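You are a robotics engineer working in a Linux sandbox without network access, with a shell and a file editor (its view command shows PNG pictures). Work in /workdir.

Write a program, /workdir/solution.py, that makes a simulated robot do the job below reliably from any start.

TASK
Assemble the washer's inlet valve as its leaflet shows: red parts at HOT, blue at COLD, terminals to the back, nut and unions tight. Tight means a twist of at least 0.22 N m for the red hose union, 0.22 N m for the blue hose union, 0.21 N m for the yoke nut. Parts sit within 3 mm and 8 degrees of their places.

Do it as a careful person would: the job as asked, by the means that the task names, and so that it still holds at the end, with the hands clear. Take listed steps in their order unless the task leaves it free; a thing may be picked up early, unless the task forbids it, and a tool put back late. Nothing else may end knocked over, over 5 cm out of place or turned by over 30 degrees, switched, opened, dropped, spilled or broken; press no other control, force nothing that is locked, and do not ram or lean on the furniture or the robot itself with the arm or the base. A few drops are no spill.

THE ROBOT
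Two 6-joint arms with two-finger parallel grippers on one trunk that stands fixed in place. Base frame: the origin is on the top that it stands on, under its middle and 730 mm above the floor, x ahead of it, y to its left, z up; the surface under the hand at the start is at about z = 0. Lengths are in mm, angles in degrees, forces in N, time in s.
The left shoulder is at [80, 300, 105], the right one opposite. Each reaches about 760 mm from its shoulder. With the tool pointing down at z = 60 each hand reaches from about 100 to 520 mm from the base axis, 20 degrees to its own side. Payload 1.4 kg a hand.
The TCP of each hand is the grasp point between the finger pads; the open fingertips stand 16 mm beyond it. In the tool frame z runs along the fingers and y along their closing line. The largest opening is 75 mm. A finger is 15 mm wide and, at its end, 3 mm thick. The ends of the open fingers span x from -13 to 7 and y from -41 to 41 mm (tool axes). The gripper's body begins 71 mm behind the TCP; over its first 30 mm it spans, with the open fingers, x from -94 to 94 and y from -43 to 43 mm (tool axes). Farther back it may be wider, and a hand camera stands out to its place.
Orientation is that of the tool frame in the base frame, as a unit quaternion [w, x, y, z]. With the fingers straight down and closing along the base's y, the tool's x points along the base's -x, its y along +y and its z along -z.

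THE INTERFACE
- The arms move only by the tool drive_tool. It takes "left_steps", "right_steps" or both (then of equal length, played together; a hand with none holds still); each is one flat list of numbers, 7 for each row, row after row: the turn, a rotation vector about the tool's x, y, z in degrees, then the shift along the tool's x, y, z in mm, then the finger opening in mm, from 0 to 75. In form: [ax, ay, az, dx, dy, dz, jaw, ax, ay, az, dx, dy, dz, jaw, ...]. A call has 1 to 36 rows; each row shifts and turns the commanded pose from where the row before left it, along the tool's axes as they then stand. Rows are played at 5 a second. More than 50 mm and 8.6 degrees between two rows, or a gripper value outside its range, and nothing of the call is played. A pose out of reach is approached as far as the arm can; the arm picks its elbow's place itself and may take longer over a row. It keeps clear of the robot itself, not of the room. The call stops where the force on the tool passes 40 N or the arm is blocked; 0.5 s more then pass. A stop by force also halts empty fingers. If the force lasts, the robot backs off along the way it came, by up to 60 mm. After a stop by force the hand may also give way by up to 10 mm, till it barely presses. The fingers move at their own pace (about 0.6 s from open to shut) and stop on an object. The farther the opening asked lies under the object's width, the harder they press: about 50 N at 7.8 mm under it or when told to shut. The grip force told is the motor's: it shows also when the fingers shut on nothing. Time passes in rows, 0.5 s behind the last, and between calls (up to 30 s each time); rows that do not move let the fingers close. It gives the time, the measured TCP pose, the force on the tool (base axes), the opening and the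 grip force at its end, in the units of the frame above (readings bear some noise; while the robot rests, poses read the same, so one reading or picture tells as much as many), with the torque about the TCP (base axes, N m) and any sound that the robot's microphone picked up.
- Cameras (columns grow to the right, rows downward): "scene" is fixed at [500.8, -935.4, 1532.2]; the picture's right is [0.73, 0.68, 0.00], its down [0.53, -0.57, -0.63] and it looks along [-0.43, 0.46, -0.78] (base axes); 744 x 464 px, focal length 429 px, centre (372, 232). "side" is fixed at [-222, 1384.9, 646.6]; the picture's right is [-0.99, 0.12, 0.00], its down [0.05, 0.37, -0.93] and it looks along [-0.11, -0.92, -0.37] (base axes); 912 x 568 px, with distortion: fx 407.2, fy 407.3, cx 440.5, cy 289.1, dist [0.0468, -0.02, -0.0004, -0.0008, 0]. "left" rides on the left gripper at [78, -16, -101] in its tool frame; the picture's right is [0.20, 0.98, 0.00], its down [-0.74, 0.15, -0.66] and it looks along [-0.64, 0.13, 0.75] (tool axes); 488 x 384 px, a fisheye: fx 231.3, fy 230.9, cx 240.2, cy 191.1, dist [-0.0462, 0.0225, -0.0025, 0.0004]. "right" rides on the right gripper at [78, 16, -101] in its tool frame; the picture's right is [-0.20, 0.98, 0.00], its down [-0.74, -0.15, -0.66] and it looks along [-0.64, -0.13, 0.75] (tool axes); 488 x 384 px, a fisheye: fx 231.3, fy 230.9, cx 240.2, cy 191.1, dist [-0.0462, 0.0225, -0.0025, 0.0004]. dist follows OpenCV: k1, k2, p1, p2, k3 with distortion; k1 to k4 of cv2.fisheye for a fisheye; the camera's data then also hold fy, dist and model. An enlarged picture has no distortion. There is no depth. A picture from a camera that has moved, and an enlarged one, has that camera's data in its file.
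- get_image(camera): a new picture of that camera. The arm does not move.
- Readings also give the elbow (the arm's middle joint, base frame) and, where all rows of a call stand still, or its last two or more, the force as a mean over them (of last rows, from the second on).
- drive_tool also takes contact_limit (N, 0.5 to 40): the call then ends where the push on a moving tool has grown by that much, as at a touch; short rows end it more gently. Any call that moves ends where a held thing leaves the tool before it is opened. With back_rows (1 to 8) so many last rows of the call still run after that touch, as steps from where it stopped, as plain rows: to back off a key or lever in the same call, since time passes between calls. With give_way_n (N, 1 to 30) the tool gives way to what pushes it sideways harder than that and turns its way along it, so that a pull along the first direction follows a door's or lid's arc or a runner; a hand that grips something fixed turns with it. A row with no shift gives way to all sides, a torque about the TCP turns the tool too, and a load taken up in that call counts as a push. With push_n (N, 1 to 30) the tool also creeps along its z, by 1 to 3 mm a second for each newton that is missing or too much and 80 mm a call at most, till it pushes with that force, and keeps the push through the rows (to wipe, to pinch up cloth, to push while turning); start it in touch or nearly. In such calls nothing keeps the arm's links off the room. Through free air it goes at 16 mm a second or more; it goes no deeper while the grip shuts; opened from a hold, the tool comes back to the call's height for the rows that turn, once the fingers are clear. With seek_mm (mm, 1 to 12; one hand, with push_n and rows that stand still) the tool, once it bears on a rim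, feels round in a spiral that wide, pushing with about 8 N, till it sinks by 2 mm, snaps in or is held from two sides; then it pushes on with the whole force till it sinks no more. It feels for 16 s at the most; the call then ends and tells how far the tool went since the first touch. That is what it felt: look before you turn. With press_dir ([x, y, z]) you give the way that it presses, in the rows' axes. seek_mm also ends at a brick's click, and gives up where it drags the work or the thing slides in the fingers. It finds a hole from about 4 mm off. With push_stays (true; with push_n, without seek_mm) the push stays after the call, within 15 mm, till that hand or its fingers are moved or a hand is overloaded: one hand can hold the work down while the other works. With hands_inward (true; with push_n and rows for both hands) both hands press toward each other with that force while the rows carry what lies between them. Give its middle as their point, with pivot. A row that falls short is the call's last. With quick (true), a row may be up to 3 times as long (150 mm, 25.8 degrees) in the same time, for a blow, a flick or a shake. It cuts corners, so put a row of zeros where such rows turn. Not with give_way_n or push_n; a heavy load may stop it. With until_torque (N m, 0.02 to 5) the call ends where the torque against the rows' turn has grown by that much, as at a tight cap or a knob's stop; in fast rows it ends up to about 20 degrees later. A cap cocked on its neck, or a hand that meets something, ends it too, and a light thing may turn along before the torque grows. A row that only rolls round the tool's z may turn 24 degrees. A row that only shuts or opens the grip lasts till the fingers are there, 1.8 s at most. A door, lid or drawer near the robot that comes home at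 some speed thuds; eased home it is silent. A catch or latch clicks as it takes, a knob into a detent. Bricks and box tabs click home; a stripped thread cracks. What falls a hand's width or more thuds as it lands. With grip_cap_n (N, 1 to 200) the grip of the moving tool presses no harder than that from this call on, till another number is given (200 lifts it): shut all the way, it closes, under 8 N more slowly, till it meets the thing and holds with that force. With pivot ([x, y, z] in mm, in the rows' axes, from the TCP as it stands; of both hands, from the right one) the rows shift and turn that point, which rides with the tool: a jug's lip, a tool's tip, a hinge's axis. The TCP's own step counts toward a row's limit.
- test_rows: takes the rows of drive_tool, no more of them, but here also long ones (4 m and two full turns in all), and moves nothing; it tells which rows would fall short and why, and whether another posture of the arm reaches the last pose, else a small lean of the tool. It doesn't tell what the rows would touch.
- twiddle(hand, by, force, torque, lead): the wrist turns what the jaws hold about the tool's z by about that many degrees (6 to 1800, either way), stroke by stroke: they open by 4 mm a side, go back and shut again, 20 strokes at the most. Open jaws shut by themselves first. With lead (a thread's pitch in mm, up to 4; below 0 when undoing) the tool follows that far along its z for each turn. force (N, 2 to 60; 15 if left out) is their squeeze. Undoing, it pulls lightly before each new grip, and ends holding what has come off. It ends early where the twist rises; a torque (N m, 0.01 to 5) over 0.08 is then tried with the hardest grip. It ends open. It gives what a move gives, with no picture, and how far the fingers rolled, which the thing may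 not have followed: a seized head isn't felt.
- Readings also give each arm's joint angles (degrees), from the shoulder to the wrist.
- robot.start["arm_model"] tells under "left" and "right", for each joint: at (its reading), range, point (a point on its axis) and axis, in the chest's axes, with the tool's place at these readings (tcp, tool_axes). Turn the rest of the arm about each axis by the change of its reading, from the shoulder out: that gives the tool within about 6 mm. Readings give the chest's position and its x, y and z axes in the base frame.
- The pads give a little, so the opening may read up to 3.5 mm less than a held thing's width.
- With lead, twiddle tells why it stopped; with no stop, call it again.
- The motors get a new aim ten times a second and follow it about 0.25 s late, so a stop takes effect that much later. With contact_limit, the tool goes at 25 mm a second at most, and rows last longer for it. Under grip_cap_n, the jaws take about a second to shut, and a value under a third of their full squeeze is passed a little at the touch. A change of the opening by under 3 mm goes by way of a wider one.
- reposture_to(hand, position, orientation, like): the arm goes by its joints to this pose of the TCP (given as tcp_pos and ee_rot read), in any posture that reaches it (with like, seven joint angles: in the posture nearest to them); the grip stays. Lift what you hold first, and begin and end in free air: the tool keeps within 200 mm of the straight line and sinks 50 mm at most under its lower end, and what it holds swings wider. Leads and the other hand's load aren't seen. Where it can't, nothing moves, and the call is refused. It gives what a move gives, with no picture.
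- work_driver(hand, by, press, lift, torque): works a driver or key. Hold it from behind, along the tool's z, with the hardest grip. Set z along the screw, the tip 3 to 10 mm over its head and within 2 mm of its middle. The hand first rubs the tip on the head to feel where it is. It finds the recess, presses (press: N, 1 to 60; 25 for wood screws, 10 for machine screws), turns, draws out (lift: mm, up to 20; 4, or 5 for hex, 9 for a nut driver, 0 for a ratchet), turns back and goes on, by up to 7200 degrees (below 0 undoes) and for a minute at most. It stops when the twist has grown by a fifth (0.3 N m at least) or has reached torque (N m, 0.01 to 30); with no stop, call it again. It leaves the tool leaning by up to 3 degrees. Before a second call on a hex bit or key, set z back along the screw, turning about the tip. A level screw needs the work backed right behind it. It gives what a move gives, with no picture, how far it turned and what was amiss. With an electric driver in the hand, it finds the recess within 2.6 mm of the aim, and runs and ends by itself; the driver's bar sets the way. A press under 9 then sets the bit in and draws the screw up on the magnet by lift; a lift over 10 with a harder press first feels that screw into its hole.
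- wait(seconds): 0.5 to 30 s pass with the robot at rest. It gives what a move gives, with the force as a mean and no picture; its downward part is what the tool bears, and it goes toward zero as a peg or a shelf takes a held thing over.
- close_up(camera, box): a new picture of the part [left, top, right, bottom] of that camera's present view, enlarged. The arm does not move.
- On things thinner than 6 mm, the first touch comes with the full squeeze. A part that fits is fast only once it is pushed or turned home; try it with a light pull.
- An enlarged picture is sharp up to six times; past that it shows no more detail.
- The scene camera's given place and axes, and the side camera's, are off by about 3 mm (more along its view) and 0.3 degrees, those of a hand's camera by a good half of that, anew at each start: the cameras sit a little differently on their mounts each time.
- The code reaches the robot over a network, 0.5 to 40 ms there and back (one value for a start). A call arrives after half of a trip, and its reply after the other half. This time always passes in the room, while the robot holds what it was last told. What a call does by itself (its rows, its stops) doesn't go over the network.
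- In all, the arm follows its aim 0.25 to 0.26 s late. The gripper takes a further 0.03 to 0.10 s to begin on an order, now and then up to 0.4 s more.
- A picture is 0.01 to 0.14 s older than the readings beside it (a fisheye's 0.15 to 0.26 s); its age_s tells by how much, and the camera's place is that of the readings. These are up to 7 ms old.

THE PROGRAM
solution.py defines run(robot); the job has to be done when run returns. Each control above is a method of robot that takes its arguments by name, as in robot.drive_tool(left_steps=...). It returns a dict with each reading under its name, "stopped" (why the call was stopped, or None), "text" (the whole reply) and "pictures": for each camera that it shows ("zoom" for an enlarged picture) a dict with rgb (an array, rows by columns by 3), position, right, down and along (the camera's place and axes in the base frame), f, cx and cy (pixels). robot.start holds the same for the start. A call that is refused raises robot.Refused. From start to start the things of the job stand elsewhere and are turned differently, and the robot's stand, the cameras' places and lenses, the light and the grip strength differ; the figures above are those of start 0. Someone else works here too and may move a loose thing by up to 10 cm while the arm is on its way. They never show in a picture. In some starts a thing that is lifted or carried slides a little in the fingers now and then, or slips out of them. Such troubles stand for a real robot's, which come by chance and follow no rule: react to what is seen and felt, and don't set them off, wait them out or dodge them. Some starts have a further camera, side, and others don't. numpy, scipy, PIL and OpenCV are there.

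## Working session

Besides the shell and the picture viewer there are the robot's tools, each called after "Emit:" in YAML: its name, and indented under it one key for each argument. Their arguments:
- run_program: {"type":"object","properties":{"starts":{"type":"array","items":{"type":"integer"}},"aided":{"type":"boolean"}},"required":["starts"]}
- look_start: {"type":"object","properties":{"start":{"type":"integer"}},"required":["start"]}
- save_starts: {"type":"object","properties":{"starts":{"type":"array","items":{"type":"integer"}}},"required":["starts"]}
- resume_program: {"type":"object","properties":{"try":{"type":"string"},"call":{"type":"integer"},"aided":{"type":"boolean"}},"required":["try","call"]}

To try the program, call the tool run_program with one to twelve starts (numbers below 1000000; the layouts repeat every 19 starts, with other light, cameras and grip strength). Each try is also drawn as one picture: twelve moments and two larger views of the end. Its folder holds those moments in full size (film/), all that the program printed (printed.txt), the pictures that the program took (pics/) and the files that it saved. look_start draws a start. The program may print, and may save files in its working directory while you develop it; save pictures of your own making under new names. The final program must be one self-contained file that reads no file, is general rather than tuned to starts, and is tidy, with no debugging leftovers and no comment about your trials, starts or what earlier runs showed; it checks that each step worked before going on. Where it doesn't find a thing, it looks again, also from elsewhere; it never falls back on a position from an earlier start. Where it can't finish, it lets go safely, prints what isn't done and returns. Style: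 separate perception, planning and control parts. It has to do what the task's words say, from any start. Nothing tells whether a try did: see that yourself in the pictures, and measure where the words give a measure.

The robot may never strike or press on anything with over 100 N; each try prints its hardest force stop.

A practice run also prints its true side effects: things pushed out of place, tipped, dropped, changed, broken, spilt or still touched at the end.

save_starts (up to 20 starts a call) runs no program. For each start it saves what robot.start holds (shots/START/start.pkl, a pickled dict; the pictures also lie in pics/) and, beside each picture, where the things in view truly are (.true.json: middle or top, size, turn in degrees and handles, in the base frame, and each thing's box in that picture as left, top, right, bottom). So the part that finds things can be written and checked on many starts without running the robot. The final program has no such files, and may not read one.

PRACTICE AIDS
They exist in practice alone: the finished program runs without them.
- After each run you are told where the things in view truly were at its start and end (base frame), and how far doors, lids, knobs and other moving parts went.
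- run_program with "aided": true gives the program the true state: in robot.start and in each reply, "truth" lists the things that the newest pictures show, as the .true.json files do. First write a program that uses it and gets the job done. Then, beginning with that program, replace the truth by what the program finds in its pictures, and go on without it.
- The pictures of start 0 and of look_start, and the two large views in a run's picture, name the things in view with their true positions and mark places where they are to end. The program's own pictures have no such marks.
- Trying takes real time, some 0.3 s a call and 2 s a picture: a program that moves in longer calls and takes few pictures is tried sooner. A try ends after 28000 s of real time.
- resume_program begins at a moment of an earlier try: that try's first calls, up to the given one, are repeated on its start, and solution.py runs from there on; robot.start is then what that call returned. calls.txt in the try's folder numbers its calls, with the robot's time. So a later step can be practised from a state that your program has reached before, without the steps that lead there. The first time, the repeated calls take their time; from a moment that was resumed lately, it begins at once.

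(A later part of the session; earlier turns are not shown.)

Emit:
run_program:
  starts: [4,5,12,16]
  aided: true

```text
start 4: the program ran to its end; ended at 1533 s after 1043 calls; force stops 2, the hardest at 43 N; side effects: none; picture: runs/026_start4/film.png
truly, at the start (base frame, mm): diaphragm middle [226.0, 158.0, 20.0], turned 113.0 degrees; plunger middle [299.0, 161.0, 26.0], turned -87.0 degrees; plunger guide middle [537.0, 300.0, 35.0], turned -112.0 degrees; red coil middle [189.0, -215.0, 17.0], turned -65.0 degrees; strainer middle [201.0, 39.0, 16.0], turned 8.0 degrees; hose washer middle [289.0, 110.0, 22.0], turned -90.0 degrees; diaphragm middle [535.0, -369.0, 20.0], turned -168.0 degrees; plunger middle [528.0, -205.0, 26.0], turned 36.0 degrees; plunger guide middle [300.0, -416.0, 35.0], turned -30.0 degrees; blue coil middle [439.0, 328.0, 29.0], turned 129.0 degrees; strainer middle [217.0, -101.0, 28.0], turned -53.0 degrees; hose washer middle [289.0, -270.0, 22.0], turned -90.0 degrees; coil yoke middle [279.0, -5.0, 22.0], turned -90.0 degrees; red hose union middle [364.0, -405.0, 35.0], turned -70.0 degrees; blue hose union middle [252.0, 229.0, 35.0], turned 88.0 degrees; yoke nut middle [313.0, -155.0, 21.0], turned -105.0 degrees
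truly, at the end (base frame, mm): diaphragm middle [450.0, -40.0, 48.0], turned 110.0 degrees; plunger middle [450.0, -40.0, 62.0], turned -149.0 degrees; plunger guide middle [450.0, -40.0, 71.0], turned -160.0 degrees; red coil middle [459.0, -41.0, 69.0], turned -92.0 degrees; strainer middle [390.0, -35.0, 64.0], turned -25.0 degrees; hose washer middle [389.0, -35.0, 72.0], turned -109.0 degrees; plunger middle [449.0, -120.0, 62.0], turned 45.0 degrees; plunger guide middle [449.0, -120.0, 71.0], turned 22.0 degrees; blue coil middle [456.0, -121.0, 69.0], turned -92.0 degrees; strainer middle [390.0, -125.0, 64.0], turned -72.0 degrees; hose washer middle [390.0, -125.0, 72.0], turned -65.0 degrees; coil yoke middle [450.0, -81.0, 88.0], turned -91.0 degrees; red hose union middle [389.0, -35.0, 82.0], turned 128.0 degrees; blue hose union middle [252.0, 229.0, 35.0], turned 88.0 degrees; yoke nut middle [449.0, -80.0, 99.0], turned -145.0 degrees; dryer ball middle [282.0, -711.0, 26.0], turned -176.0 degrees

start 5: the program ran to its end; ended at 1546 s after 1072 calls; force stops 0; side effects: none; picture: runs/026_start5/film.png
truly, at the start (base frame, mm): diaphragm middle [172.0, 203.0, 20.0], turned 45.0 degrees; plunger middle [312.0, 455.0, 26.0], turned 177.0 degrees; plunger guide middle [295.0, 287.0, 35.0], turned -127.0 degrees; red coil middle [521.0, -253.0, 17.0], turned 119.0 degrees; strainer middle [481.0, 439.0, 28.0], turned -52.0 degrees; hose washer middle [239.0, 260.0, 22.0], turned -90.0 degrees; diaphragm middle [141.0, -66.0, 8.0], turned -53.0 degrees; plunger middle [409.0, -207.0, 26.0], turned -38.0 degrees; plunger guide middle [396.0, -265.0, 35.0], turned -112.0 degrees; blue coil middle [262.0, 408.0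, 29.0], turned -84.0 degrees; strainer middle [173.0, 100.0, 28.0], turned -62.0 degrees; coil yoke middle [229.0, 145.0, 22.0], turned -90.0 degrees; red hose union middle [192.0, -209.0, 35.0], turned -175.0 degrees; blue hose union middle [341.0, 395.0, 35.0], turned -61.0 degrees; yoke nut middle [244.0, 30.0, 21.0], turned -151.0 degrees; valve body middle [372.0, 70.0, 60.0], turned -90.0 degrees
truly, at the end (base frame, mm): diaphragm middle [401.0, 109.0, 48.0], turned 117.0 degrees; plunger middle [401.0, 109.0, 62.0], turned 148.0 degrees; plunger guide middle [402.0, 109.0, 71.0], turned -128.0 degrees; red coil middle [410.0, 108.0, 69.0], turned -92.0 degrees; strainer middle [341.0, 114.0, 64.0], turned -98.0 degrees; hose washer middle [341.0, 114.0, 72.0], turned -126.0 degrees; diaphragm middle [400.0, 29.0, 48.0], turned -37.0 degrees; plunger guide middle [400.0, 29.0, 71.0], turned -64.0 degrees; blue coil middle [407.0, 28.0, 69.0], turned -92.0 degrees; strainer middle [340.0, 24.0, 64.0], turned -42.0 degrees; coil yoke middle [401.0, 68.0, 88.0], turned -92.0 degrees; red hose union middle [340.0, 114.0, 82.0], turned -105.0 degrees; blue hose union middle [342.0, 395.0, 35.0], turned -62.0 degrees; yoke nut middle [400.0, 69.0, 99.0], turned 162.0 degrees; dryer ball middle [232.0, -561.0, 26.0], turned -176.0 degrees; dryer ball middle [310.0, -602.0, 26.0], turned -35.0 degrees

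start 12: the program ran to its end; ended at 1586 s after 1026 calls; force stops 0; side effects: none; picture: runs/026_start12/film.png
truly, at the start (base frame, mm): diaphragm middle [330.0, 328.0, 20.0], turned 116.0 degrees; plunger middle [367.0, 183.0, 26.0], turned 169.0 degrees; plunger guide middle [394.0, 364.0, 35.0], turned -109.0 degrees; red coil middle [468.0, -249.0, 29.0], turned -130.0 degrees; strainer middle [484.0, 332.0, 28.0], turned 120.0 degrees; hose washer middle [239.0, 210.0, 22.0], turned -90.0 degrees; diaphragm middle [354.0, -379.0, 20.0], turned 18.0 degrees; plunger middle [368.0, -327.0, 26.0], turned -175.0 degrees; plunger guide middle [229.0, -298.0, 35.0], turned -14.0 degrees; blue coil middle [316.0, 404.0, 29.0], turned 126.0 degrees; strainer middle [231.0, -34.0, 28.0], turned 167.0 degrees; hose washer middle [239.0, -170.0, 22.0], turned -90.0 degrees; coil yoke middle [229.0, 95.0, 22.0], turned -90.0 degrees; red hose union middle [201.0, -235.0, 35.0], turned 10.0 degrees; blue hose union middle [192.0, 356.0, 35.0], turned 28.0 degrees; yoke nut middle [169.0, -32.0, 21.0], turned -35.0 degrees
truly, at the end (base frame, mm): diaphragm middle [401.0, 59.0, 48.0], turned -99.0 degrees; plunger middle [401.0, 59.0, 62.0], turned 180.0 degrees; plunger guide middle [402.0, 60.0, 71.0], turned -140.0 degrees; red coil middle [410.0, 59.0, 69.0], turned -93.0 degrees; strainer middle [340.0, 64.0, 64.0], turned 73.0 degrees; hose washer middle [340.0, 64.0, 72.0], turned -114.0 degrees; diaphragm middle [399.0, -21.0, 48.0], turned -131.0 degrees; blue coil middle [406.0, -21.0, 69.0], turned -93.0 degrees; strainer middle [340.0, -24.0, 64.0], turned 147.0 degrees; coil yoke middle [400.0, 19.0, 88.0], turned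 -92.0 degrees; red hose union middle [340.0, 65.0, 82.0], turned 110.0 degrees; blue hose union middle [192.0, 356.0, 35.0], turned 27.0 degrees; yoke nut middle [400.0, 19.0, 99.0], turned -78.0 degrees; dryer ball middle [232.0, -611.0, 26.0], turned -176.0 degrees; dryer ball middle [310.0, -652.0, 26.0], turned -35.0 degrees; dryer ball middle [237.0, -697.0, 26.0], turned 137.0 degrees

start 16: the program ran to its end; ended at 1451 s after 1010 calls; force stops 0; side effects: none; picture: runs/026_start16/film.png
truly, at the start (base frame, mm): diaphragm middle [541.0, 274.0, 20.0], turned -13.0 degrees; plunger guide middle [355.0, 234.0, 35.0], turned -105.0 degrees; red coil middle [323.0, -331.0, 29.0], turned -102.0 degrees; strainer middle [364.0, 380.0, 28.0], turned -74.0 degrees; hose washer middle [289.0, 210.0, 22.0], turned -90.0 degrees; diaphragm middle [578.0, -312.0, 8.0], turned 34.0 degrees; plunger middle [539.0, -212.0, 26.0], turned -101.0 degrees; plunger guide middle [497.0, -182.0, 35.0], turned -92.0 degrees; blue coil middle [184.0, 152.0, 17.0], turned 169.0 degrees; strainer middle [332.0, -216.0, 28.0], turned 112.0 degrees; hose washer middle [289.0, -170.0, 22.0], turned -90.0 degrees; coil yoke middle [279.0, 95.0, 22.0], turned -90.0 degrees; red hose union middle [272.0, -220.0, 35.0], turned -168.0 degrees; blue hose union middle [248.0, 364.0, 35.0], turned 126.0 degrees; yoke nut middle [307.0, -60.0, 21.0], turned -54.0 degrees; valve body middle [422.0, 20.0, 60.0], turned -90.0 degrees
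truly, at the end (base frame, mm): diaphragm middle [451.0, 59.0, 48.0], turned -74.0 degrees; plunger guide middle [452.0, 59.0, 71.0], turned -105.0 degrees; red coil middle [460.0, 58.0, 69.0], turned -93.0 degrees; strainer middle [391.0, 65.0, 64.0], turned -117.0 degrees; hose washer middle [391.0, 64.0, 72.0], turned -37.0 degrees; diaphragm middle [450.0, -21.0, 48.0], turned -105.0 degrees; plunger middle [450.0, -21.0, 62.0], turned -117.0 degrees; plunger guide middle [450.0, -21.0, 71.0], turned -47.0 degrees; blue coil middle [457.0, -21.0, 69.0], turned -91.0 degrees; strainer middle [390.0, -25.0, 64.0], turned 144.0 degrees; coil yoke middle [451.0, 19.0, 88.0], turned -92.0 degrees; red hose union middle [391.0, 64.0, 82.0], turned -93.0 degrees; blue hose union middle [249.0, 364.0, 35.0], turned 126.0 degrees; yoke nut middle [450.0, 19.0, 99.0], turned -133.0 degrees; dryer ball middle [282.0, -611.0, 26.0], turned -176.0 degrees; dryer ball middle [360.0, -652.0, 26.0], turned -35.0 degrees
```

```bash
cd /workdir; for s in 4 5 12 16; do echo "--- $s"; grep -E '^==|^[a-zA-Z]|survey done' runs/026_start$s/out.txt | cut -c1-130; done
```

```text
--- 4
   survey done; missing [] 16 call 96 t 165.8 real 286 cpu 100 pics 68
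== diaphragm at HOT call 96 t 165.8 real 286 cpu 100 pics 68
== diaphragm at COLD call 125 t 198.0 real 335 cpu 104 pics 77
== plunger at HOT call 155 t 246.7 real 419 cpu 121 pics 90
== plunger at COLD call 187 t 284.2 real 469 cpu 126 pics 102
plunger at COLD: it is not where it was
   survey done; missing [] 16 call 199 t 313.9 real 517 cpu 143 pics 108
== plunger at COLD call 199 t 313.9 real 517 cpu 143 pics 108
== plunger guide at HOT call 227 t 342.8 real 562 cpu 147 pics 119
== plunger guide at COLD call 258 t 375.6 real 613 cpu 153 pics 130
== coil at HOT call 301 t 423.0 real 700 cpu 163 pics 146
== coil at COLD call 346 t 502.4 real 797 cpu 191 pics 161
== yoke call 393 t 589.3 real 898 cpu 221 pics 176
== yoke nut call 429 t 639.7 real 966 cpu 234 pics 187
== strainer at HOT call 621 t 984.6 real 1461 cpu 258 pics 210
== strainer at COLD call 649 t 1019.3 real 1496 cpu 264 pics 219
== washer at HOT call 675 t 1047.9 real 1529 cpu 271 pics 228
== washer at COLD call 716 t 1091.6 real 1574 cpu 278 pics 243
== hose union at HOT call 743 t 1118.9 real 1601 cpu 284 pics 254
hose union at HOT: it does not sit in its place
== hose union at HOT call 831 t 1285.5 real 1817 cpu 303 pics 272
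hose union at HOT: it does not sit in its place
== hose union at HOT call 868 t 1326.3 real 1879 cpu 309 pics 278
hose union at HOT: it does not sit in its place
== hose union at HOT call 907 t 1370.6 real 1945 cpu 314 pics 284
hose union at HOT: it does not sit in its place
== hose union at HOT call 947 t 1414.4 real 2011 cpu 320 pics 290
hose union at HOT: it does not sit in its place
== hose union at HOT call 974 t 1446.6 real 2053 cpu 326 pics 296
hose union at HOT: it slipped out of the fingers
== hose union at HOT call 988 t 1463.2 real 2075 cpu 329 pics 300
hose union at HOT: it does not sit in its place
== hose union at HOT call 1016 t 1495.5 real 2119 cpu 335 pics 306
hose union at HOT: it does not sit in its place
Not done: hose union at HOT, hose union at COLD
end call 1043 t 1533.5 real 2169 cpu 339 pics 310
--- 5
   survey done; missing [] 17 call 112 t 172.4 real 311 cpu 102 pics 80
== diaphragm at HOT call 112 t 172.4 real 311 cpu 102 pics 80
== diaphragm at COLD call 149 t 223.8 real 399 cpu 114 pics 92
== plunger at HOT call 176 t 258.1 real 450 cpu 119 pics 101
== plunger at COLD call 202 t 285.8 real 490 cpu 122 pics 112
== plunger guide at HOT call 235 t 330.1 real 565 cpu 139 pics 125
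== plunger guide at COLD call 269 t 362.9 real 620 cpu 143 pics 139
plunger guide at COLD: it does not go in
   survey done; missing [] 17 call 345 t 442.4 real 760 cpu 152 pics 160
== plunger guide at COLD call 345 t 442.4 real 760 cpu 152 pics 160
== coil at HOT call 374 t 485.9 real 808 cpu 166 pics 172
== coil at COLD call 422 t 567.3 real 899 cpu 190 pics 187
== yoke call 448 t 612.2 real 957 cpu 209 pics 199
== yoke nut call 472 t 643.1 real 995 cpu 216 pics 208
== strainer at HOT call 663 t 979.2 real 1469 cpu 238 pics 231
== strainer at COLD call 693 t 1019.7 real 1527 cpu 252 pics 242
== washer at HOT call 716 t 1048.7 real 1561 cpu 259 pics 251
== washer at COLD call 744 t 1085.2 real 1608 cpu 274 pics 264
== hose union at HOT call 771 t 1115.6 real 1637 cpu 279 pics 276
hose union at HOT: it does not sit in its place
== hose union at HOT call 872 t 1297.9 real 1879 cpu 309 pics 295
hose union at HOT: it does not sit in its place
== hose union at HOT call 899 t 1331.8 real 1925 cpu 314 pics 301
hose union at HOT: it does not sit in its place
== hose union at HOT call 928 t 1364.3 real 1979 cpu 320 pics 307
hose union at HOT: it does not sit in its place
== hose union at HOT call 954 t 1396.0 real 2023 cpu 328 pics 313
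hose union at HOT: it does not sit in its place
== hose union at HOT call 979 t 1424.6 real 2066 cpu 334 pics 319
hose union at HOT: it does not sit in its place
== hose union at HOT call 1005 t 1454.8 real 2112 cpu 344 pics 325
hose union at HOT: it does not sit in its place
== hose union at HOT call 1039 t 1497.8 real 2178 cpu 355 pics 331
hose union at HOT: it does not sit in its place
Not done: hose union at HOT, hose union at COLD
end call 1072 t 1546.0 real 2240 cpu 363 pics 335
--- 12
   survey done; missing [] 17 call 106 t 212.6 real 391 cpu 150 pics 77
== diaphragm at HOT call 106 t 212.6 real 391 cpu 150 pics 77
== diaphragm at COLD call 129 t 246.6 real 430 cpu 153 pics 86
== plunger at HOT call 157 t 281.7 real 480 cpu 159 pics 95
== plunger at COLD call 186 t 310.4 real 533 cpu 164 pics 107
== plunger guide at HOT call 214 t 341.9 real 583 cpu 173 pics 120
== plunger guide at COLD call 241 t 373.2 real 630 cpu 181 pics 132
== coil at HOT call 284 t 418.7 real 712 cpu 186 pics 147
coil at HOT: it is not where it was
   survey done; missing [] 17 call 292 t 440.6 real 745 cpu 201 pics 150
== coil at HOT call 292 t 440.6 real 745 cpu 201 pics 150
== coil at COLD call 319 t 474.1 real 786 cpu 210 pics 161
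== yoke call 368 t 560.7 real 887 cpu 238 pics 176
== yoke nut call 395 t 597.4 real 935 cpu 249 pics 185
yoke nut: there is no way to take it
   survey done; missing ['yoke nut'] 16 call 401 t 606.6 real 943 cpu 251 pics 187
   survey done; missing ['yoke nut'] 16 call 408 t 618.6 real 963 cpu 262 pics 192
   survey done; missing [] 18 call 422 t 624.7 real 1015 cpu 291 pics 205
== yoke nut call 422 t 624.7 real 1015 cpu 291 pics 205
== strainer at HOT call 606 t 982.3 real 1468 cpu 312 pics 228
== strainer at COLD call 629 t 1013.6 real 1503 cpu 324 pics 237
== washer at HOT call 660 t 1055.1 real 1551 cpu 338 pics 248
== washer at COLD call 691 t 1095.1 real 1609 cpu 355 pics 261
== hose union at HOT call 724 t 1128.0 real 1642 cpu 360 pics 274
hose union at HOT: it does not sit in its place
== hose union at HOT call 829 t 1306.2 real 1880 cpu 384 pics 293
hose union at HOT: it does not sit in its place
== hose union at HOT call 862 t 1349.6 real 1947 cpu 396 pics 299
hose union at HOT: it does not sit in its place
== hose union at HOT call 889 t 1386.7 real 2003 cpu 408 pics 305
hose union at HOT: it does not sit in its place
== hose union at HOT call 923 t 1431.6 real 2073 cpu 421 pics 311
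hose union at HOT: it does not sit in its place
== hose union at HOT call 948 t 1468.7 real 2125 cpu 434 pics 317
hose union at HOT: it does not sit in its place
== hose union at HOT call 973 t 1504.7 real 2180 cpu 448 pics 323
hose union at HOT: it does not sit in its place
== hose union at HOT call 1002 t 1545.3 real 2242 cpu 461 pics 329
hose union at HOT: it does not sit in its place
Not done: hose union at HOT, hose union at COLD
end call 1026 t 1585.5 real 2289 cpu 469 pics 333
--- 16
   survey done; missing [] 16 call 102 t 155.1 real 296 cpu 102 pics 73
== diaphragm at HOT call 102 t 155.1 real 296 cpu 102 pics 73
== diaphragm at COLD call 133 t 207.8 real 370 cpu 117 pics 84
diaphragm at COLD: it is not where it was
   survey done; missing [] 16 call 145 t 224.5 real 391 cpu 119 pics 88
== diaphragm at COLD call 145 t 224.5 real 391 cpu 119 pics 88
diaphragm at COLD: there is no clear way
   survey done; missing [] 16 call 167 t 255.5 real 428 cpu 123 pics 93
== diaphragm at COLD call 167 t 255.5 real 428 cpu 123 pics 93
== plunger at HOT call 192 t 288.7 real 481 cpu 128 pics 102
== plunger at COLD call 219 t 319.0 real 531 cpu 133 pics 113
== plunger guide at HOT call 247 t 350.0 real 583 cpu 142 pics 125
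== plunger guide at COLD call 274 t 379.0 real 627 cpu 149 pics 136
== coil at HOT call 300 t 412.5 real 680 cpu 159 pics 147
== coil at COLD call 326 t 448.1 real 743 cpu 170 pics 158
== yoke call 354 t 487.1 real 794 cpu 179 pics 169
yoke: there is no way to take it
   survey done; missing [] 16 call 360 t 495.7 real 806 cpu 184 pics 171
== yoke call 360 t 495.7 real 806 cpu 184 pics 171
== yoke nut call 386 t 533.6 real 856 cpu 195 pics 180
== strainer at HOT call 578 t 887.6 real 1377 cpu 230 pics 203
== strainer at COLD call 602 t 921.8 real 1418 cpu 239 pics 213
== washer at HOT call 627 t 952.2 real 1454 cpu 248 pics 222
== washer at COLD call 666 t 992.1 real 1498 cpu 254 pics 237
== hose union at HOT call 696 t 1025.0 real 1533 cpu 263 pics 250
hose union at HOT: it does not sit in its place
== hose union at HOT call 797 t 1207.7 real 1771 cpu 289 pics 269
hose union at HOT: it does not sit in its place
== hose union at HOT call 825 t 1241.6 real 1817 cpu 294 pics 275
hose union at HOT: it does not sit in its place
== hose union at HOT call 855 t 1273.9 real 1866 cpu 300 pics 281
hose union at HOT: it does not sit in its place
== hose union at HOT call 889 t 1311.4 real 1918 cpu 306 pics 287
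hose union at HOT: it does not sit in its place
== hose union at HOT call 921 t 1346.1 real 1972 cpu 311 pics 293
hose union at HOT: it does not sit in its place
== hose union at HOT call 955 t 1383.0 real 2025 cpu 316 pics 299
hose union at HOT: it does not sit in its place
== hose union at HOT call 982 t 1414.2 real 2069 cpu 322 pics 305
hose union at HOT: it does not sit in its place
Not done: hose union at HOT, hose union at COLD
end call 1010 t 1450.7 real 2112 cpu 326 pics 309
```

```bash
cd /workdir; ls; ls runs | tail -8; wc -l src/*; grep -n "==" runs/026_start12/out.txt | head -40
```

```text
__pycache__
build.sh
dev
mk.sh
old
pics
runs
shots
solution.py
src
start0
025_start12
025_start16
025_start4
025_start5
026_start12
026_start16
026_start4
026_start5
  133 src/a_geometry.py
  173 src/b_shapes.py
   89 src/c_robot_model.py
  211 src/d_catalogue.py
  194 src/e_pictures.py
  189 src/f_finding.py
   55 src/g_calibration.py
  134 src/h_planning.py
  122 src/i_transfers.py
  204 src/j_arm.py
  193 src/k_scout.py
  147 src/l_hands.py
  143 src/m_job.py
 1987 total
64:== diaphragm at HOT call 106 t 212.6 real 391 cpu 150 pics 77
87:== diaphragm at COLD call 129 t 246.6 real 430 cpu 153 pics 86
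115:== plunger at HOT call 157 t 281.7 real 480 cpu 159 pics 95
144:== plunger at COLD call 186 t 310.4 real 533 cpu 164 pics 107
172:== plunger guide at HOT call 214 t 341.9 real 583 cpu 173 pics 120
200:== plunger guide at COLD call 241 t 373.2 real 630 cpu 181 pics 132
246:== coil at HOT call 284 t 418.7 real 712 cpu 186 pics 147
252:== coil at HOT call 292 t 440.6 real 745 cpu 201 pics 150
280:== coil at COLD call 319 t 474.1 real 786 cpu 210 pics 161
327:== yoke call 368 t 560.7 real 887 cpu 238 pics 176
354:== yoke nut call 395 t 597.4 real 935 cpu 249 pics 185
373:== yoke nut call 422 t 624.7 real 1015 cpu 291 pics 205
549:== strainer at HOT call 606 t 982.3 real 1468 cpu 312 pics 228
576:== strainer at COLD call 629 t 1013.6 real 1503 cpu 324 pics 237
606:== washer at HOT call 660 t 1055.1 real 1551 cpu 338 pics 248
644:== washer at COLD call 691 t 1095.1 real 1609 cpu 355 pics 261
679:== hose union at HOT call 724 t 1128.0 real 1642 cpu 360 pics 274
780:== hose union at HOT call 829 t 1306.2 real 1880 cpu 384 pics 293
818:== hose union at HOT call 862 t 1349.6 real 1947 cpu 396 pics 299
849:== hose union at HOT call 889 t 1386.7 real 2003 cpu 408 pics 305
888:== hose union at HOT call 923 t 1431.6 real 2073 cpu 421 pics 311
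916:== hose union at HOT call 948 t 1468.7 real 2125 cpu 434 pics 317
944:== hose union at HOT call 973 t 1504.7 real 2180 cpu 448 pics 323
978:== hose union at HOT call 1002 t 1545.3 real 2242 cpu 461 pics 329
```

```bash
cd /workdir; cat src/a_geometry.py src/b_shapes.py src/d_catalogue.py
```

```text
from collections import Counter, namedtuple
from copy import copy
from functools import cached_property, lru_cache

import cv2
import numpy as np
from scipy.optimize import least_squares
from scipy.spatial.transform import Rotation

# =============================================================================
# Geometry: poses are 4 x 4 matrices, singly or in stacks; units are mm and degrees
# =============================================================================

UP = np.array([0.0, 0.0, 1.0])
DOWN = np.diag([-1.0, 1.0, -1.0])
RANDOM = np.random.default_rng(0)


def norm(v):
    return np.linalg.norm(v, axis=-1)


def unit(v):
    v = np.asarray(v, float)
    return v / np.maximum(norm(v), 1e-12)[..., None]


def sin(degrees):
    return np.sin(np.radians(degrees))


def cos(degrees):
    return np.cos(np.radians(degrees))


def arctan(y, x):
    return np.degrees(np.arctan2(y, x))


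def wrap(degrees, period=360.0):
    return (degrees + period / 2) % period - period / 2


def heading(v):
    return arctan(v[..., 1], v[..., 0])


def angle_between(a, b):
    return arctan(norm(np.cross(a, b)), np.sum(a * b, -1))


def rotation(vector):
    angle = norm(vector)[..., None, None]
    K = np.cross(np.eye(3), unit(vector)[..., None, :])
    return np.eye(3) + sin(angle) * K + (1 - cos(angle)) * K @ K


def rotation_vector(R):
    return Rotation.from_matrix(R.reshape(-1, 3, 3)).as_rotvec(degrees=True).reshape(R.shape[:-1])


def turn(axis, degrees):
    """The rotation about 'x', 'y' or 'z'."""
    return rotation(np.multiply.outer(degrees, np.eye(3)['xyz'.index(axis)]))


def swing(a, b):
    """The smallest rotation that takes direction a to direction b."""
    return rotation(unit(np.cross(a, b) + [1e-9, 0, 0]) * angle_between(a, b)[..., None])


def pose(position=(0, 0, 0), R=np.eye(3)):
    T = np.zeros(np.broadcast_shapes(np.shape(position)[:-1], np.shape(R)[:-2]) + (4, 4))
    T[..., :3, :3], T[..., :3, 3], T[..., 3, 3] = R, position, 1
    return T


def spin(degrees):
    return pose(R=turn('z', degrees))


def rotate(R, vector):
    return (R[..., :3, :3] @ np.asarray(vector, float)[..., None])[..., 0]


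def inverse(T):
    R = T[..., :3, :3].swapaxes(-1, -2)
    return pose(-rotate(R, T[..., :3, 3]), R)


def apply(T, points):
    """Points of the frame T in the outer frame; for a stack of poses, one set of points each."""
    shift = T[:3, 3] if T.ndim == 2 else T[..., None, :3, 3]
    return np.asarray(points, float) @ T[..., :3, :3].swapaxes(-1, -2) + shift


def shifted(T, shift):
    return pose(shift) @ T


def raised(T, height):
    return shifted(T, np.multiply.outer(height, UP))


def nudged(T, step):
    """T after a step (shift, rotation vector) along the outer axes, turned about its own origin."""
    return pose(T[..., :3, 3] + step[..., :3], rotation(step[..., 3:]) @ T[..., :3, :3])


def difference(A, B):
    """The step for nudged() that takes B to A."""
    turned = A[..., :3, :3] @ B[..., :3, :3].swapaxes(-1, -2)
    return np.concatenate([A[..., :3, 3] - B[..., :3, 3], rotation_vector(turned)], -1)


def upright(T):
    """T with its z axis set to the vertical."""
    return pose(T[..., :3, 3], swing(T[..., :3, 2], UP) @ T[..., :3, :3])


def tilt(T):
    return angle_between(T[..., :3, 2], UP)


def grid(*ranges):
    return [values.ravel() for values in np.meshgrid(*ranges)]


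def hand_axes(yaw, lean, cant=0.0):
    """The tool pointing down, leant towards a heading and canted about that heading."""
    return turn('z', yaw) @ turn('y', -np.asarray(lean)) @ turn('x', cant) @ DOWN


# =============================================================================
# Models: solids, and the edges that they show from an eye
# =============================================================================

PATCH = 2.5


class Solid:
    """A mesh through rings of points, each counter-clockwise, going up on its outside.

    It is closed by two caps or, if hollow, by joining the last ring to the first.
    """

    def __init__(self, rings, paint=None, hollow=False):
        self.rings, self.paint, self.hollow = np.asarray(rings, float), paint, hollow
        count, n = self.rings.shape[:2]
        i, j, ends = np.arange(n), (np.arange(n) + 1) % n, np.full(n, count * n)
        faces = [] if hollow else [(ends, j, i), (ends + 1, ends - n + i, ends - n + j)]
        for ring in range(count if hollow else count - 1):
            low, high = ring * n, (ring + 1) % count * n
            faces += [(low + i, low + j, high + j), (low + i, high + j, high + i)]
        faces = np.hstack(faces).T
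        self.vertices = np.vstack([self.rings.reshape(-1, 3), self.rings[[0, -1]].mean(1)])
        self.corners = a, b, c = self.vertices[faces.T]
        self.normals = np.cross(b - a, c - a)
        self.middle = (self.vertices.min(0) + self.vertices.max(0)) / 2
        self.radius = norm(self.vertices - self.middle).max()
        sides = np.sort(np.stack([faces, np.roll(faces, 1, 1)], -1).reshape(-1, 2))
        order = np.lexsort(sides.T)
        self.edges, self.edge_faces = sides[order[::2]], (order // 3).reshape(-1, 2)

    def facing(self, eye):
        return np.sum(self.normals * (eye - self.corners[0]), 1) > 0

    def silhouette(self, eye):
        front = self.facing(eye)[self.edge_faces]
        return self.vertices[self.edges[front[:, 0] != front[:, 1]]]

    def hides(self, eye, points, slack):
        hidden = np.zeros(len(points), bool)
        rays, length = unit(points - eye), norm(points - eye)
        near = np.flatnonzero(np.sum((self.middle - eye) ** 2) - (rays @ (self.middle - eye)) ** 2 < self.radius ** 2)
        if len(near):
            front = self.facing(eye)
            a, b, c = self.corners[:, front] - eye
            i, j = np.nonzero((rays[near] @ np.cross([b, c, a], [a, b, c]).swapaxes(1, 2) > 0).all(0))
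            normals = self.normals[front][j]
            depth = np.sum(a[j] * normals, 1) / np.sum(rays[near[i]] * normals, 1)
            hidden[near[i[depth < length[near[i]] - slack]]] = True
        return hidden

    def surface(self, spacing):
        """Points spread evenly over the surface, and their normals."""
        area = np.cumsum(norm(self.normals)) / 2
        index = np.arange(int(area[-1] / spacing ** 2) + 1) + 0.5
        face = np.searchsorted(area, index / len(index) * area[-1])
        u, v = np.sqrt(index * 0.7549 % 1)[:, None], (index * 0.5698 % 1)[:, None]
        a, b, c = self.corners[:, face]
        return a + u * (b - a) + u * v * (c - b), unit(self.normals[face])


def circle(radius, z, x=0.0, y=0.0, lobes=0.0):
    a = np.arange(0, 360, 10)
    radius = 1.0025 * radius + lobes * cos(6 * a)
    return np.column_stack([x + radius * cos(a), y + radius * sin(a), np.full(len(a), float(z))])


def rounded(half_x, half_y, corner, z, x=0.0, y=0.0):
    points = [(sx * (half_x - corner) + corner * cos(a), sy * (half_y - corner) + corner * sin(a), 0.0)
              for k, (sx, sy) in enumerate([(1, 1), (-1, 1), (-1, -1), (1, -1)])
              for a in 90 * k + np.linspace(0, 90, 6 if corner else 1)]
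    return np.array(points) + [x, y, z]


def lathe(profile, paint=None, x=0.0, y=0.0, hollow=False):
    return Solid([circle(r, z, x, y) for r, z in profile], paint, hollow)


def box(xs, ys, zs, paint=None, corner=0.0):
    return Solid([rounded(np.ptp(xs) / 2, np.ptp(ys) / 2, corner, z, np.mean(xs), np.mean(ys)) for z in zs], paint)


def rod(start, end, radius):
    T = pose(start, swing(UP, end - start))
    return Solid([apply(T, circle(radius, z)[::4]) for z in (-radius, norm(end - start) + radius)])


class Shape:
    """Solids, and closed lines on them that show as edges wherever they can be seen."""

    def __init__(self, solids, lines=()):
        self.solids, self.lines = solids, lines
        self.vertices = np.vstack([solid.vertices for solid in solids])
        self.middle = (self.vertices.min(0) + self.vertices.max(0)) / 2
        self.radius = norm(self.vertices - self.middle).max()

    def hides(self, eye, points, slack=0.8):
        return np.any([solid.hides(eye, points, slack) for solid in self.solids], 0)

    def edges(self, eye, spacing):
        """Points on the edges seen from the eye, their tangents, and the length each stands for."""
        segments = np.concatenate([solid.silhouette(eye) for solid in self.solids]
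                                  + [np.stack([line, np.roll(line, -1, 0)], 1) for line in self.lines])
        _, first = np.unique(np.round(segments.sum(1) @ [1.0, 0.713, 0.377], 3), return_index=True)
        start, span = segments[first, 0], segments[first, 1] - segments[first, 0]
        length = norm(span)
        count = np.maximum(np.round(length / spacing), 1).astype(int)
        owner = np.repeat(np.arange(len(start)), count)
        share = (np.arange(len(owner)) - np.repeat(np.cumsum(count) - count, count) + 0.5) / count[owner]
        points = start[owner] + share[:, None] * span[owner]
        seen = ~self.hides(eye, points) & (length[owner] > 1e-3)
        return points[seen], unit(span[owner][seen]), (length / count)[owner][seen]

    def cloud(self, spacing):
        return np.vstack([solid.surface(spacing)[0] for solid in self.solids])

    @cached_property
    def skin(self):
        """Points on the painted solids, their normals, and their paints."""
        patches = [(*solid.surface(PATCH), solid.paint) for solid in self.solids if solid.paint]
        return (np.vstack([patch[0] for patch in patches] or [np.zeros((0, 3))]),
                np.vstack([patch[1] for patch in patches] or [np.zeros((0, 3))]),
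                np.array([paint for points, _, paint in patches for _ in points]))


def combined(placed):
    """One shape out of several (shape, pose) pairs."""
    return Shape([Solid(apply(T, solid.rings), hollow=solid.hollow) for shape, T in placed for solid in shape.solids],
                 [apply(T, line) for shape, T in placed for line in shape.lines])


class Relief:
    """The height of the highest thing over each square mm of the table, widened step by step."""

    ORIGIN, SIZE = np.array([-150, -750]), np.array([1000, 1500])
    MARGINS = (0, 1, 2, 3, 5, 8, 12, 18)

    def __init__(self, things):
        heights = np.zeros(self.SIZE, np.uint8)
        slices = [apply(T, np.vstack(pair)) for shape, T in things for solid in shape.solids
                  for pair in zip(solid.rings, solid.rings[1:])]
        for points in sorted(slices, key=lambda points: points[:, 2].max()):
            outline = cv2.convexHull(np.int32(np.round((points[:, :2] - self.ORIGIN)[:, ::-1] * 16)))
            cv2.fillConvexPoly(heights, outline, int(np.clip(np.round(points[:, 2].max()), 0, 255)), shift=4)
        self.levels = {}
        for margin in range(self.MARGINS[-1] + 1):
            if margin in self.MARGINS:
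                self.levels[margin] = heights
            heights = cv2.dilate(heights, cv2.getStructuringElement((cv2.MORPH_RECT, cv2.MORPH_CROSS)[margin % 2], (3, 3)))

    def cells(self, points):
        cells = np.clip(np.round(points[..., :2] - self.ORIGIN), 0, self.SIZE - 1).astype(int)
        return cells[..., 0], cells[..., 1]

    def height(self, points):
        return self.levels[0][self.cells(points)]

    def heights_near(self, point, radius):
        (left, right), (front, back) = self.cells(point + np.array([[-radius], [radius]]))
        return set(self.levels[0][left:right + 1, front:back + 1].ravel().tolist())

    def clearance(self, poses, cloud, headroom=np.inf):
        """The widest margin that a cloud keeps at each pose, or -1; downwards, headroom is enough."""
        points = apply(poses, cloud)
        (x, y), z = self.cells(points), points[..., 2]
        result, owner = np.full(len(poses), -1.0), np.indices(z.shape)[0]
        for margin in self.MARGINS[::-1]:
            tight = z < self.levels[margin][x, y] + float(min(margin, headroom))
            x, y, z, owner = x[tight], y[tight], z[tight], owner[tight]
            result[(result < 0) & (np.bincount(owner, minlength=len(poses)) == 0)] = margin
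        return result


# =============================================================================
# Models: the valve on its board, the parts, and the steps of the leaflet
# =============================================================================

# The valve's frame lies in the middle of its top face: x to the back, y towards HOT.
VALVE_TOP, BOARD_TOP, REST_TOP = 48, 12, 20
SOCKET_X, SOCKET_Y, INLET_X, INLET_Y, INLET_TOP, STUD_TOP = 30.0, 40.0, -30.0, 45.0, 22.66, 60.7
HOT, COLD = 1, -1

VALVE = Shape(
    [box((-56, 56), (-77.9, 77.9), (-25.4, 0.1), corner=9.9), box((-74.2, 74.2), (-114.4, 114.4), (-27.45, -26.85)),
     lathe([(6.85, 0), (6.85, 37.6), (2.9, 37.6), (2.9, STUD_TOP)], x=SOCKET_X),
     rod(np.array([56.0, 0, -13]), np.array([79.0, 0, -13]), 7.5)]
    + [lathe([(12.37, 0.87), (12.37, 10.4), (13.19, 11.4), (13.19, 21.55), (12.07, INLET_TOP)], x=INLET_X, y=y)
       for y in (INLET_Y, -INLET_Y)],
    [line for side in (HOT, COLD) for line in (circle(13.73, 0, SOCKET_X, side * SOCKET_Y),
                                               circle(18, 0.87, INLET_X, side * INLET_Y),
                                               circle(9.65, INLET_TOP, INLET_X, side * INLET_Y))])
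BOARD = Shape([box((-205, 125), (-440, 440), (-48, -36))], [rounded(165, 440, 0, -36, x=-40)])
RINGS = [(x, side * y, r, z) for side in (HOT, COLD)
         for x, y, r, z in ((59, 250, 10.5, -28), (-37, 281, 13.5, -28), (-130, 190, 11, -28), (-130, 190, 7, -23))]
RESTS = Shape([box((-159, -121), (y - 3.5, y + 3.5), (-36, -28)) for y in (55, 96)]
              + [lathe([(r - 4, -36), (r, -36), (r, z), (r - 4, z)], x=x, y=y, hollow=True) for x, y, r, z in RINGS],
              [circle(radius, z, x, y) for x, y, r, z in RINGS for radius in (r, r - 4)])
LEAFLET = Shape([Solid([rounded(150 - 0.3 * z, 213, 0, z - 40, 277 + 0.3 * z) for z in range(0, 300, 20)])])

# Where the fingers may take a part: a span along its axis, its width there, the headings of the
# tool and its greatest lean from the axis, and the squeeze in N.
Hold = namedtuple('Hold', 'low high width headings lean squeeze', defaults=((0,), 180, 30))


class Kind:
    """A kind of part; its frame lies in the middle of its foot.

    rests: the tilts at which it can lie on a level; period: the spin after which it looks alike.
    """

    def __init__(self, name, solids, lines, holds, rests, period=15):
        self.name, self.shape, self.rests, self.period = name, Shape(solids, lines), rests, period
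        self.height, self.cloud = self.shape.vertices[:, 2].max(), self.shape.cloud(3)
        self.paint = Counter(self.shape.skin[2]).most_common(1)[0][0]
        foot = self.shape.vertices[self.shape.vertices[:, 2] < 0.1]
        self.tipping = arctan(np.abs(foot[:, 1]).max(initial=4), self.cloud[:, 2].mean())
        self.holds, grips = [], []
        for hold in holds:
            yaw, lean = grid(hold.headings, [lean for lean in range(-175, 181, 5) if abs(lean) <= hold.lean])
            slack = (hold.high - hold.low) / 2 - FINGERTIP_HALF_WIDTH * np.abs(sin(lean))
            z = (hold.low + hold.high) / 2 - slack * np.clip(2 * cos(lean), -1, 1)
            tips = rotate(turn('z', yaw), np.c_[3.5 * sin(lean), 0 * z, z])
            grips += list(pose(tips, hand_axes(yaw, lean)) @ pose(-FINGERTIP))
            self.holds += [hold] * len(z)
        self.grips = np.array(grips)

    def respun(self, T, like):
        """The pose that looks just as T does and is spun most like another."""
        spun = heading(upright(inverse(T) @ like)[:3, 0])
        return T @ spin(spun if self.period <= 15 else spun - wrap(spun, self.period))


DIAPHRAGM = Kind('diaphragm',
                 [lathe([(12.65, 0), (12.9, 0.55), (12.9, 7.9)], 'black'),
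                  lathe([(8.24, 7.9), (8.24, 14.85), (7.6, 15.5), (5.27, 15.5), (5.27, 7.9)], 'grey')],
                 [circle(8.24, 7.9), circle(8.24, 14.85), circle(5.27, 15.5), circle(5.27, 7.9)],
                 [Hold(10.3, 16, 16.5, lean=35), Hold(1, 12, 25.8)], (0, 122, 180))
PLUNGER = Kind('plunger', [lathe([(4, 0), (4.96, 0.9), (4.96, 27), (4.02, 28.1)], 'steel')],
               [circle(4.96, 27), circle(4.02, 28.1)], [Hold(14, 27, 10)], (0, 90))
GUIDE = Kind('plunger guide',
             [lathe([(16.48, 0), (16.48, 4), (11.36, 4), (11.36, 35.95), (9.96, 38.3), (4.96, 38.3), (4.96, 44), (4, 45.8)],
                    'yellow')],
             [circle(16.48, 0), circle(8.5, 0), circle(16.48, 4), circle(9.96, 38.3), circle(4, 45.8)],
             [Hold(18, 36, 22.7)], (0, 98))
YOKE = Kind('coil yoke', [box((-12.9, 12.9), (-61.7, 61.7), (3.7, 4), 'steel')],
            [circle(5.45, 4, 0, 39.8), circle(5.45, 4, 0, -39.8), circle(3.4, 4)],
            [Hold(-3, 4, 26, (90,), 50)], (0,), period=180)
NUT = Kind('yoke nut',
           [lathe([(7, 0), (8, 1), (8, 6)], 'yellow'),
            Solid([circle(r, z, lobes=0.75) for r, z in ((13.55, 6), (13.55, 15.4), (11.9, 17.1))], 'black')],
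           [circle(5.55, 17.1, lobes=0.35), circle(3.2, 17.1)], [Hold(6, 16, 25.6)], (0, 55, 90, 180), period=60)
STRAINER = Kind('strainer',
                [lathe([(6.2, 0), (8.15, 4), (8.15, 30), (7.7, 31)], 'steel')]
                + [lathe([(8.55, z), (8.55, z + 1.25)]) for z in (4, 12.55, 21.1, 29.6)],
                [circle(8.15, z) for z in (5.25, 13.8, 22.35)] + [circle(7.7, 31)], [Hold(20, 30, 17)], (0, 90, 180))
WASHER = Kind('hose washer',
              [lathe([(8.9, 0), (12.3, 0), (12.67, 0.4), (12.67, 3.4), (12.15, 3.95), (8.9, 3.95)], 'orange', hollow=True)],
              [circle(8.9, 3.95), circle(8.9, 0.02)], [Hold(0.6, 3.9, 25, lean=20, squeeze=3)], (0,))
COILS, UNIONS = {}, {}
for _side, _colour in ((HOT, 'red'), (COLD, 'blue')):
    COILS[_side] = Kind(f'{_colour} coil',
                        [Solid([rounded(19 - d, 19 - d, 5.1 - d, z) for d, z in ((0.4, 0), (0, 0.4), (0, 33.55), (0.4, 33.95))],
                               _colour),
                         box((19, 25.6), (-10.6, 10.6), (8, 23.9), 'black'),
                         *(box((25.6, 34), ys, (15.45, 16.25), 'yellow') for ys in ((-8.5, -2.5), (2.5, 8.5)))],
                        [circle(11.93, 33.95), rounded(18.8, 18.8, 5.1, 33.85)], [Hold(18, 30, 38, (0, 180))], (0, 90), period=360)
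    UNIONS[_side] = Kind(f'{_colour} hose union',
                         [lathe([(18, 0), (18.2, 14.7), (17, 17.7)], _colour),
                          lathe([(13.95, 17.7), (13.95, 21.7), (5.8, 24.5), (7.25, 27.5), (7.25, 39.3), (6, 44.8)], 'yellow')],
                         [circle(13.95, 17.75), circle(13.95, 21.7), circle(4.45, 44.8), circle(14.2, 0)], [Hold(3, 15, 36)], (0, 113))
KINDS = [DIAPHRAGM, PLUNGER, GUIDE, YOKE, NUT, STRAINER, WASHER, *COILS.values(), *UNIONS.values()]


class Step:
    """One part's place on the valve.

    entry: how far over its seat the part first meets what it goes onto; onto: the step that put that there;
    drop: how far over its seat the fingers have to let go; thread, pitch and twist: of its thread, if any.
    """

    def __init__(self, name, kind, seat, entry, onto=None, drop=0.0, thread=0.0, pitch=0.0, twist=0.0):
        self.name, self.kind, self.seat, self.entry, self.onto = name, kind, pose(seat), entry, onto
        self.drop, self.thread, self.pitch, self.twist = drop, thread, pitch, twist


def leaflet_steps():
    sockets, inlets = [], []
    for side, label in ((HOT, 'HOT'), (COLD, 'COLD')):
        x, y = SOCKET_X, side * SOCKET_Y
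        diaphragm = Step(f'diaphragm at {label}', DIAPHRAGM, (x, y, -7.5), 7.5)
        plunger = Step(f'plunger at {label}', PLUNGER, (x, y, 0.4), 7.6, diaphragm)
        guide = Step(f'plunger guide at {label}', GUIDE, (x, y, 0), 28.4, plunger)
        sockets.append([diaphragm, plunger, guide, Step(f'coil at {label}', COILS[side], (x, y, 4), 41.8, guide)])
        x, y = INLET_X, side * INLET_Y
        strainer = Step(f'strainer at {label}', STRAINER, (x, y, 0.5), 22.2, drop=4)
        washer = Step(f'washer at {label}', WASHER, (x, y, INLET_TOP), 9, strainer, drop=2)
        union = Step(f'hose union at {label}', UNIONS[side], (x, y, 10), 21.5, washer, thread=9, pitch=2.2, twist=0.22)
        inlets.append([strainer, washer, union])
    return [*(step for pair in zip(*sockets) for step in pair),
            Step('yoke', YOKE, (SOCKET_X, 0, 38.3), STUD_TOP - 38.3),
            Step('yoke nut', NUT, (SOCKET_X, 0, 42.5), STUD_TOP - 42.5, thread=7, pitch=1.0, twist=0.21),
            *(step for pair in zip(*inlets) for step in pair)]


STEPS = leaflet_steps()


class Thing:
    """A part that has been found. trust: how well its picture fitted; step: the one it was fitted in, if any."""

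    def __init__(self, kind, T, trust):
        self.kind, self.pose, self.trust, self.step = kind, T, trust, None

    @property
    def middle(self):
        return apply(self.pose, self.kind.shape.middle)


class Bench:
    """What is known to stand on the table. The board's frame is the valve's as it was first found."""

    def __init__(self, valve):
        self.valve, self.board, self.things = valve, valve, []
        self.ground = Relief(self.fixtures())

    def fixtures(self):
        return [(STAND, np.eye(4)), (VALVE, self.valve), (BOARD, self.board), (RESTS, self.board), (LEAFLET, self.board)]

    def move_valve(self, valve):
        for thing in self.things:
            if thing.step:
                thing.pose = valve @ inverse(self.valve) @ thing.pose
        self.valve = valve

    def shapes(self, without=None):
        return self.fixtures() + [(thing.kind.shape, thing.pose) for thing in self.things if thing is not without]

    def assembly(self, without=None):
        """The valve with the parts on it, in its own frame."""
        return combined([(VALVE, np.eye(4))] + [(thing.kind.shape, inverse(self.valve) @ thing.pose)
                                                for thing in self.things if thing.step and thing is not without])

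    def fitted(self, step):
        return next((thing for thing in self.things if thing.step is step), None)

    def seat(self, step):
        return self.valve @ step.seat

    def way_in(self, step, height):
        """Where a part belongs at some height over its seat: it follows the lean of what it passes over."""
        seat, base = self.seat(step), self.fitted(step.onto) if step.onto and not step.thread else None
        aside = (apply(base.pose, [0, 0, base.kind.height]) - seat[:3, 3]) * [1, 1, 0] if base else 0
        return shifted(seat, aside * np.clip(height / step.entry, 0, 1) + height * UP)

    def next_step(self):
        return next((step for step in STEPS if not self.fitted(step)), None)

    def missing(self, trust=0.0):
        return Counter(step.kind for step in STEPS) - Counter(thing.kind for thing in self.things if thing.trust >= trust)

    def candidates(self, kind):
        """The most trusted loose parts of a kind, no more than are still needed."""
        needed = sum(step.kind is kind and not self.fitted(step) for step in STEPS)
        return sorted((thing for thing in self.things if thing.kind is kind and not thing.step),
                      key=lambda thing: -thing.trust)[:needed]

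    def enter(self, found):
        """Adds a part, unless one that was seen better stands in its place."""
        rivals = [thing for thing in self.things if not thing.step and norm(thing.middle - found.middle) < 13]
        if all(thing.trust < found.trust for thing in rivals):
            same = next((thing for thing in rivals if thing.kind is found.kind), found)
            same.pose, same.trust = found.pose, found.trust
            self.things = [thing for thing in self.things if thing not in rivals] + [same]

    def forget(self, things):
        self.things = [thing for thing in self.things if thing not in things]

    def is_seated(self, part, step, slack=0.0):
        """Whether a part is in its place, or no more than slack over it."""
        off = inverse(self.seat(step)) @ part.pose
        spun = abs(wrap(heading(upright(off)[:3, 0]), part.kind.period)) if part.kind.period > 90 else 0
        return norm(off[:2, 3]) < 2.5 and -3 < off[2, 3] < 2.3 + slack and tilt(off) < 9 and spun < 4.5
```

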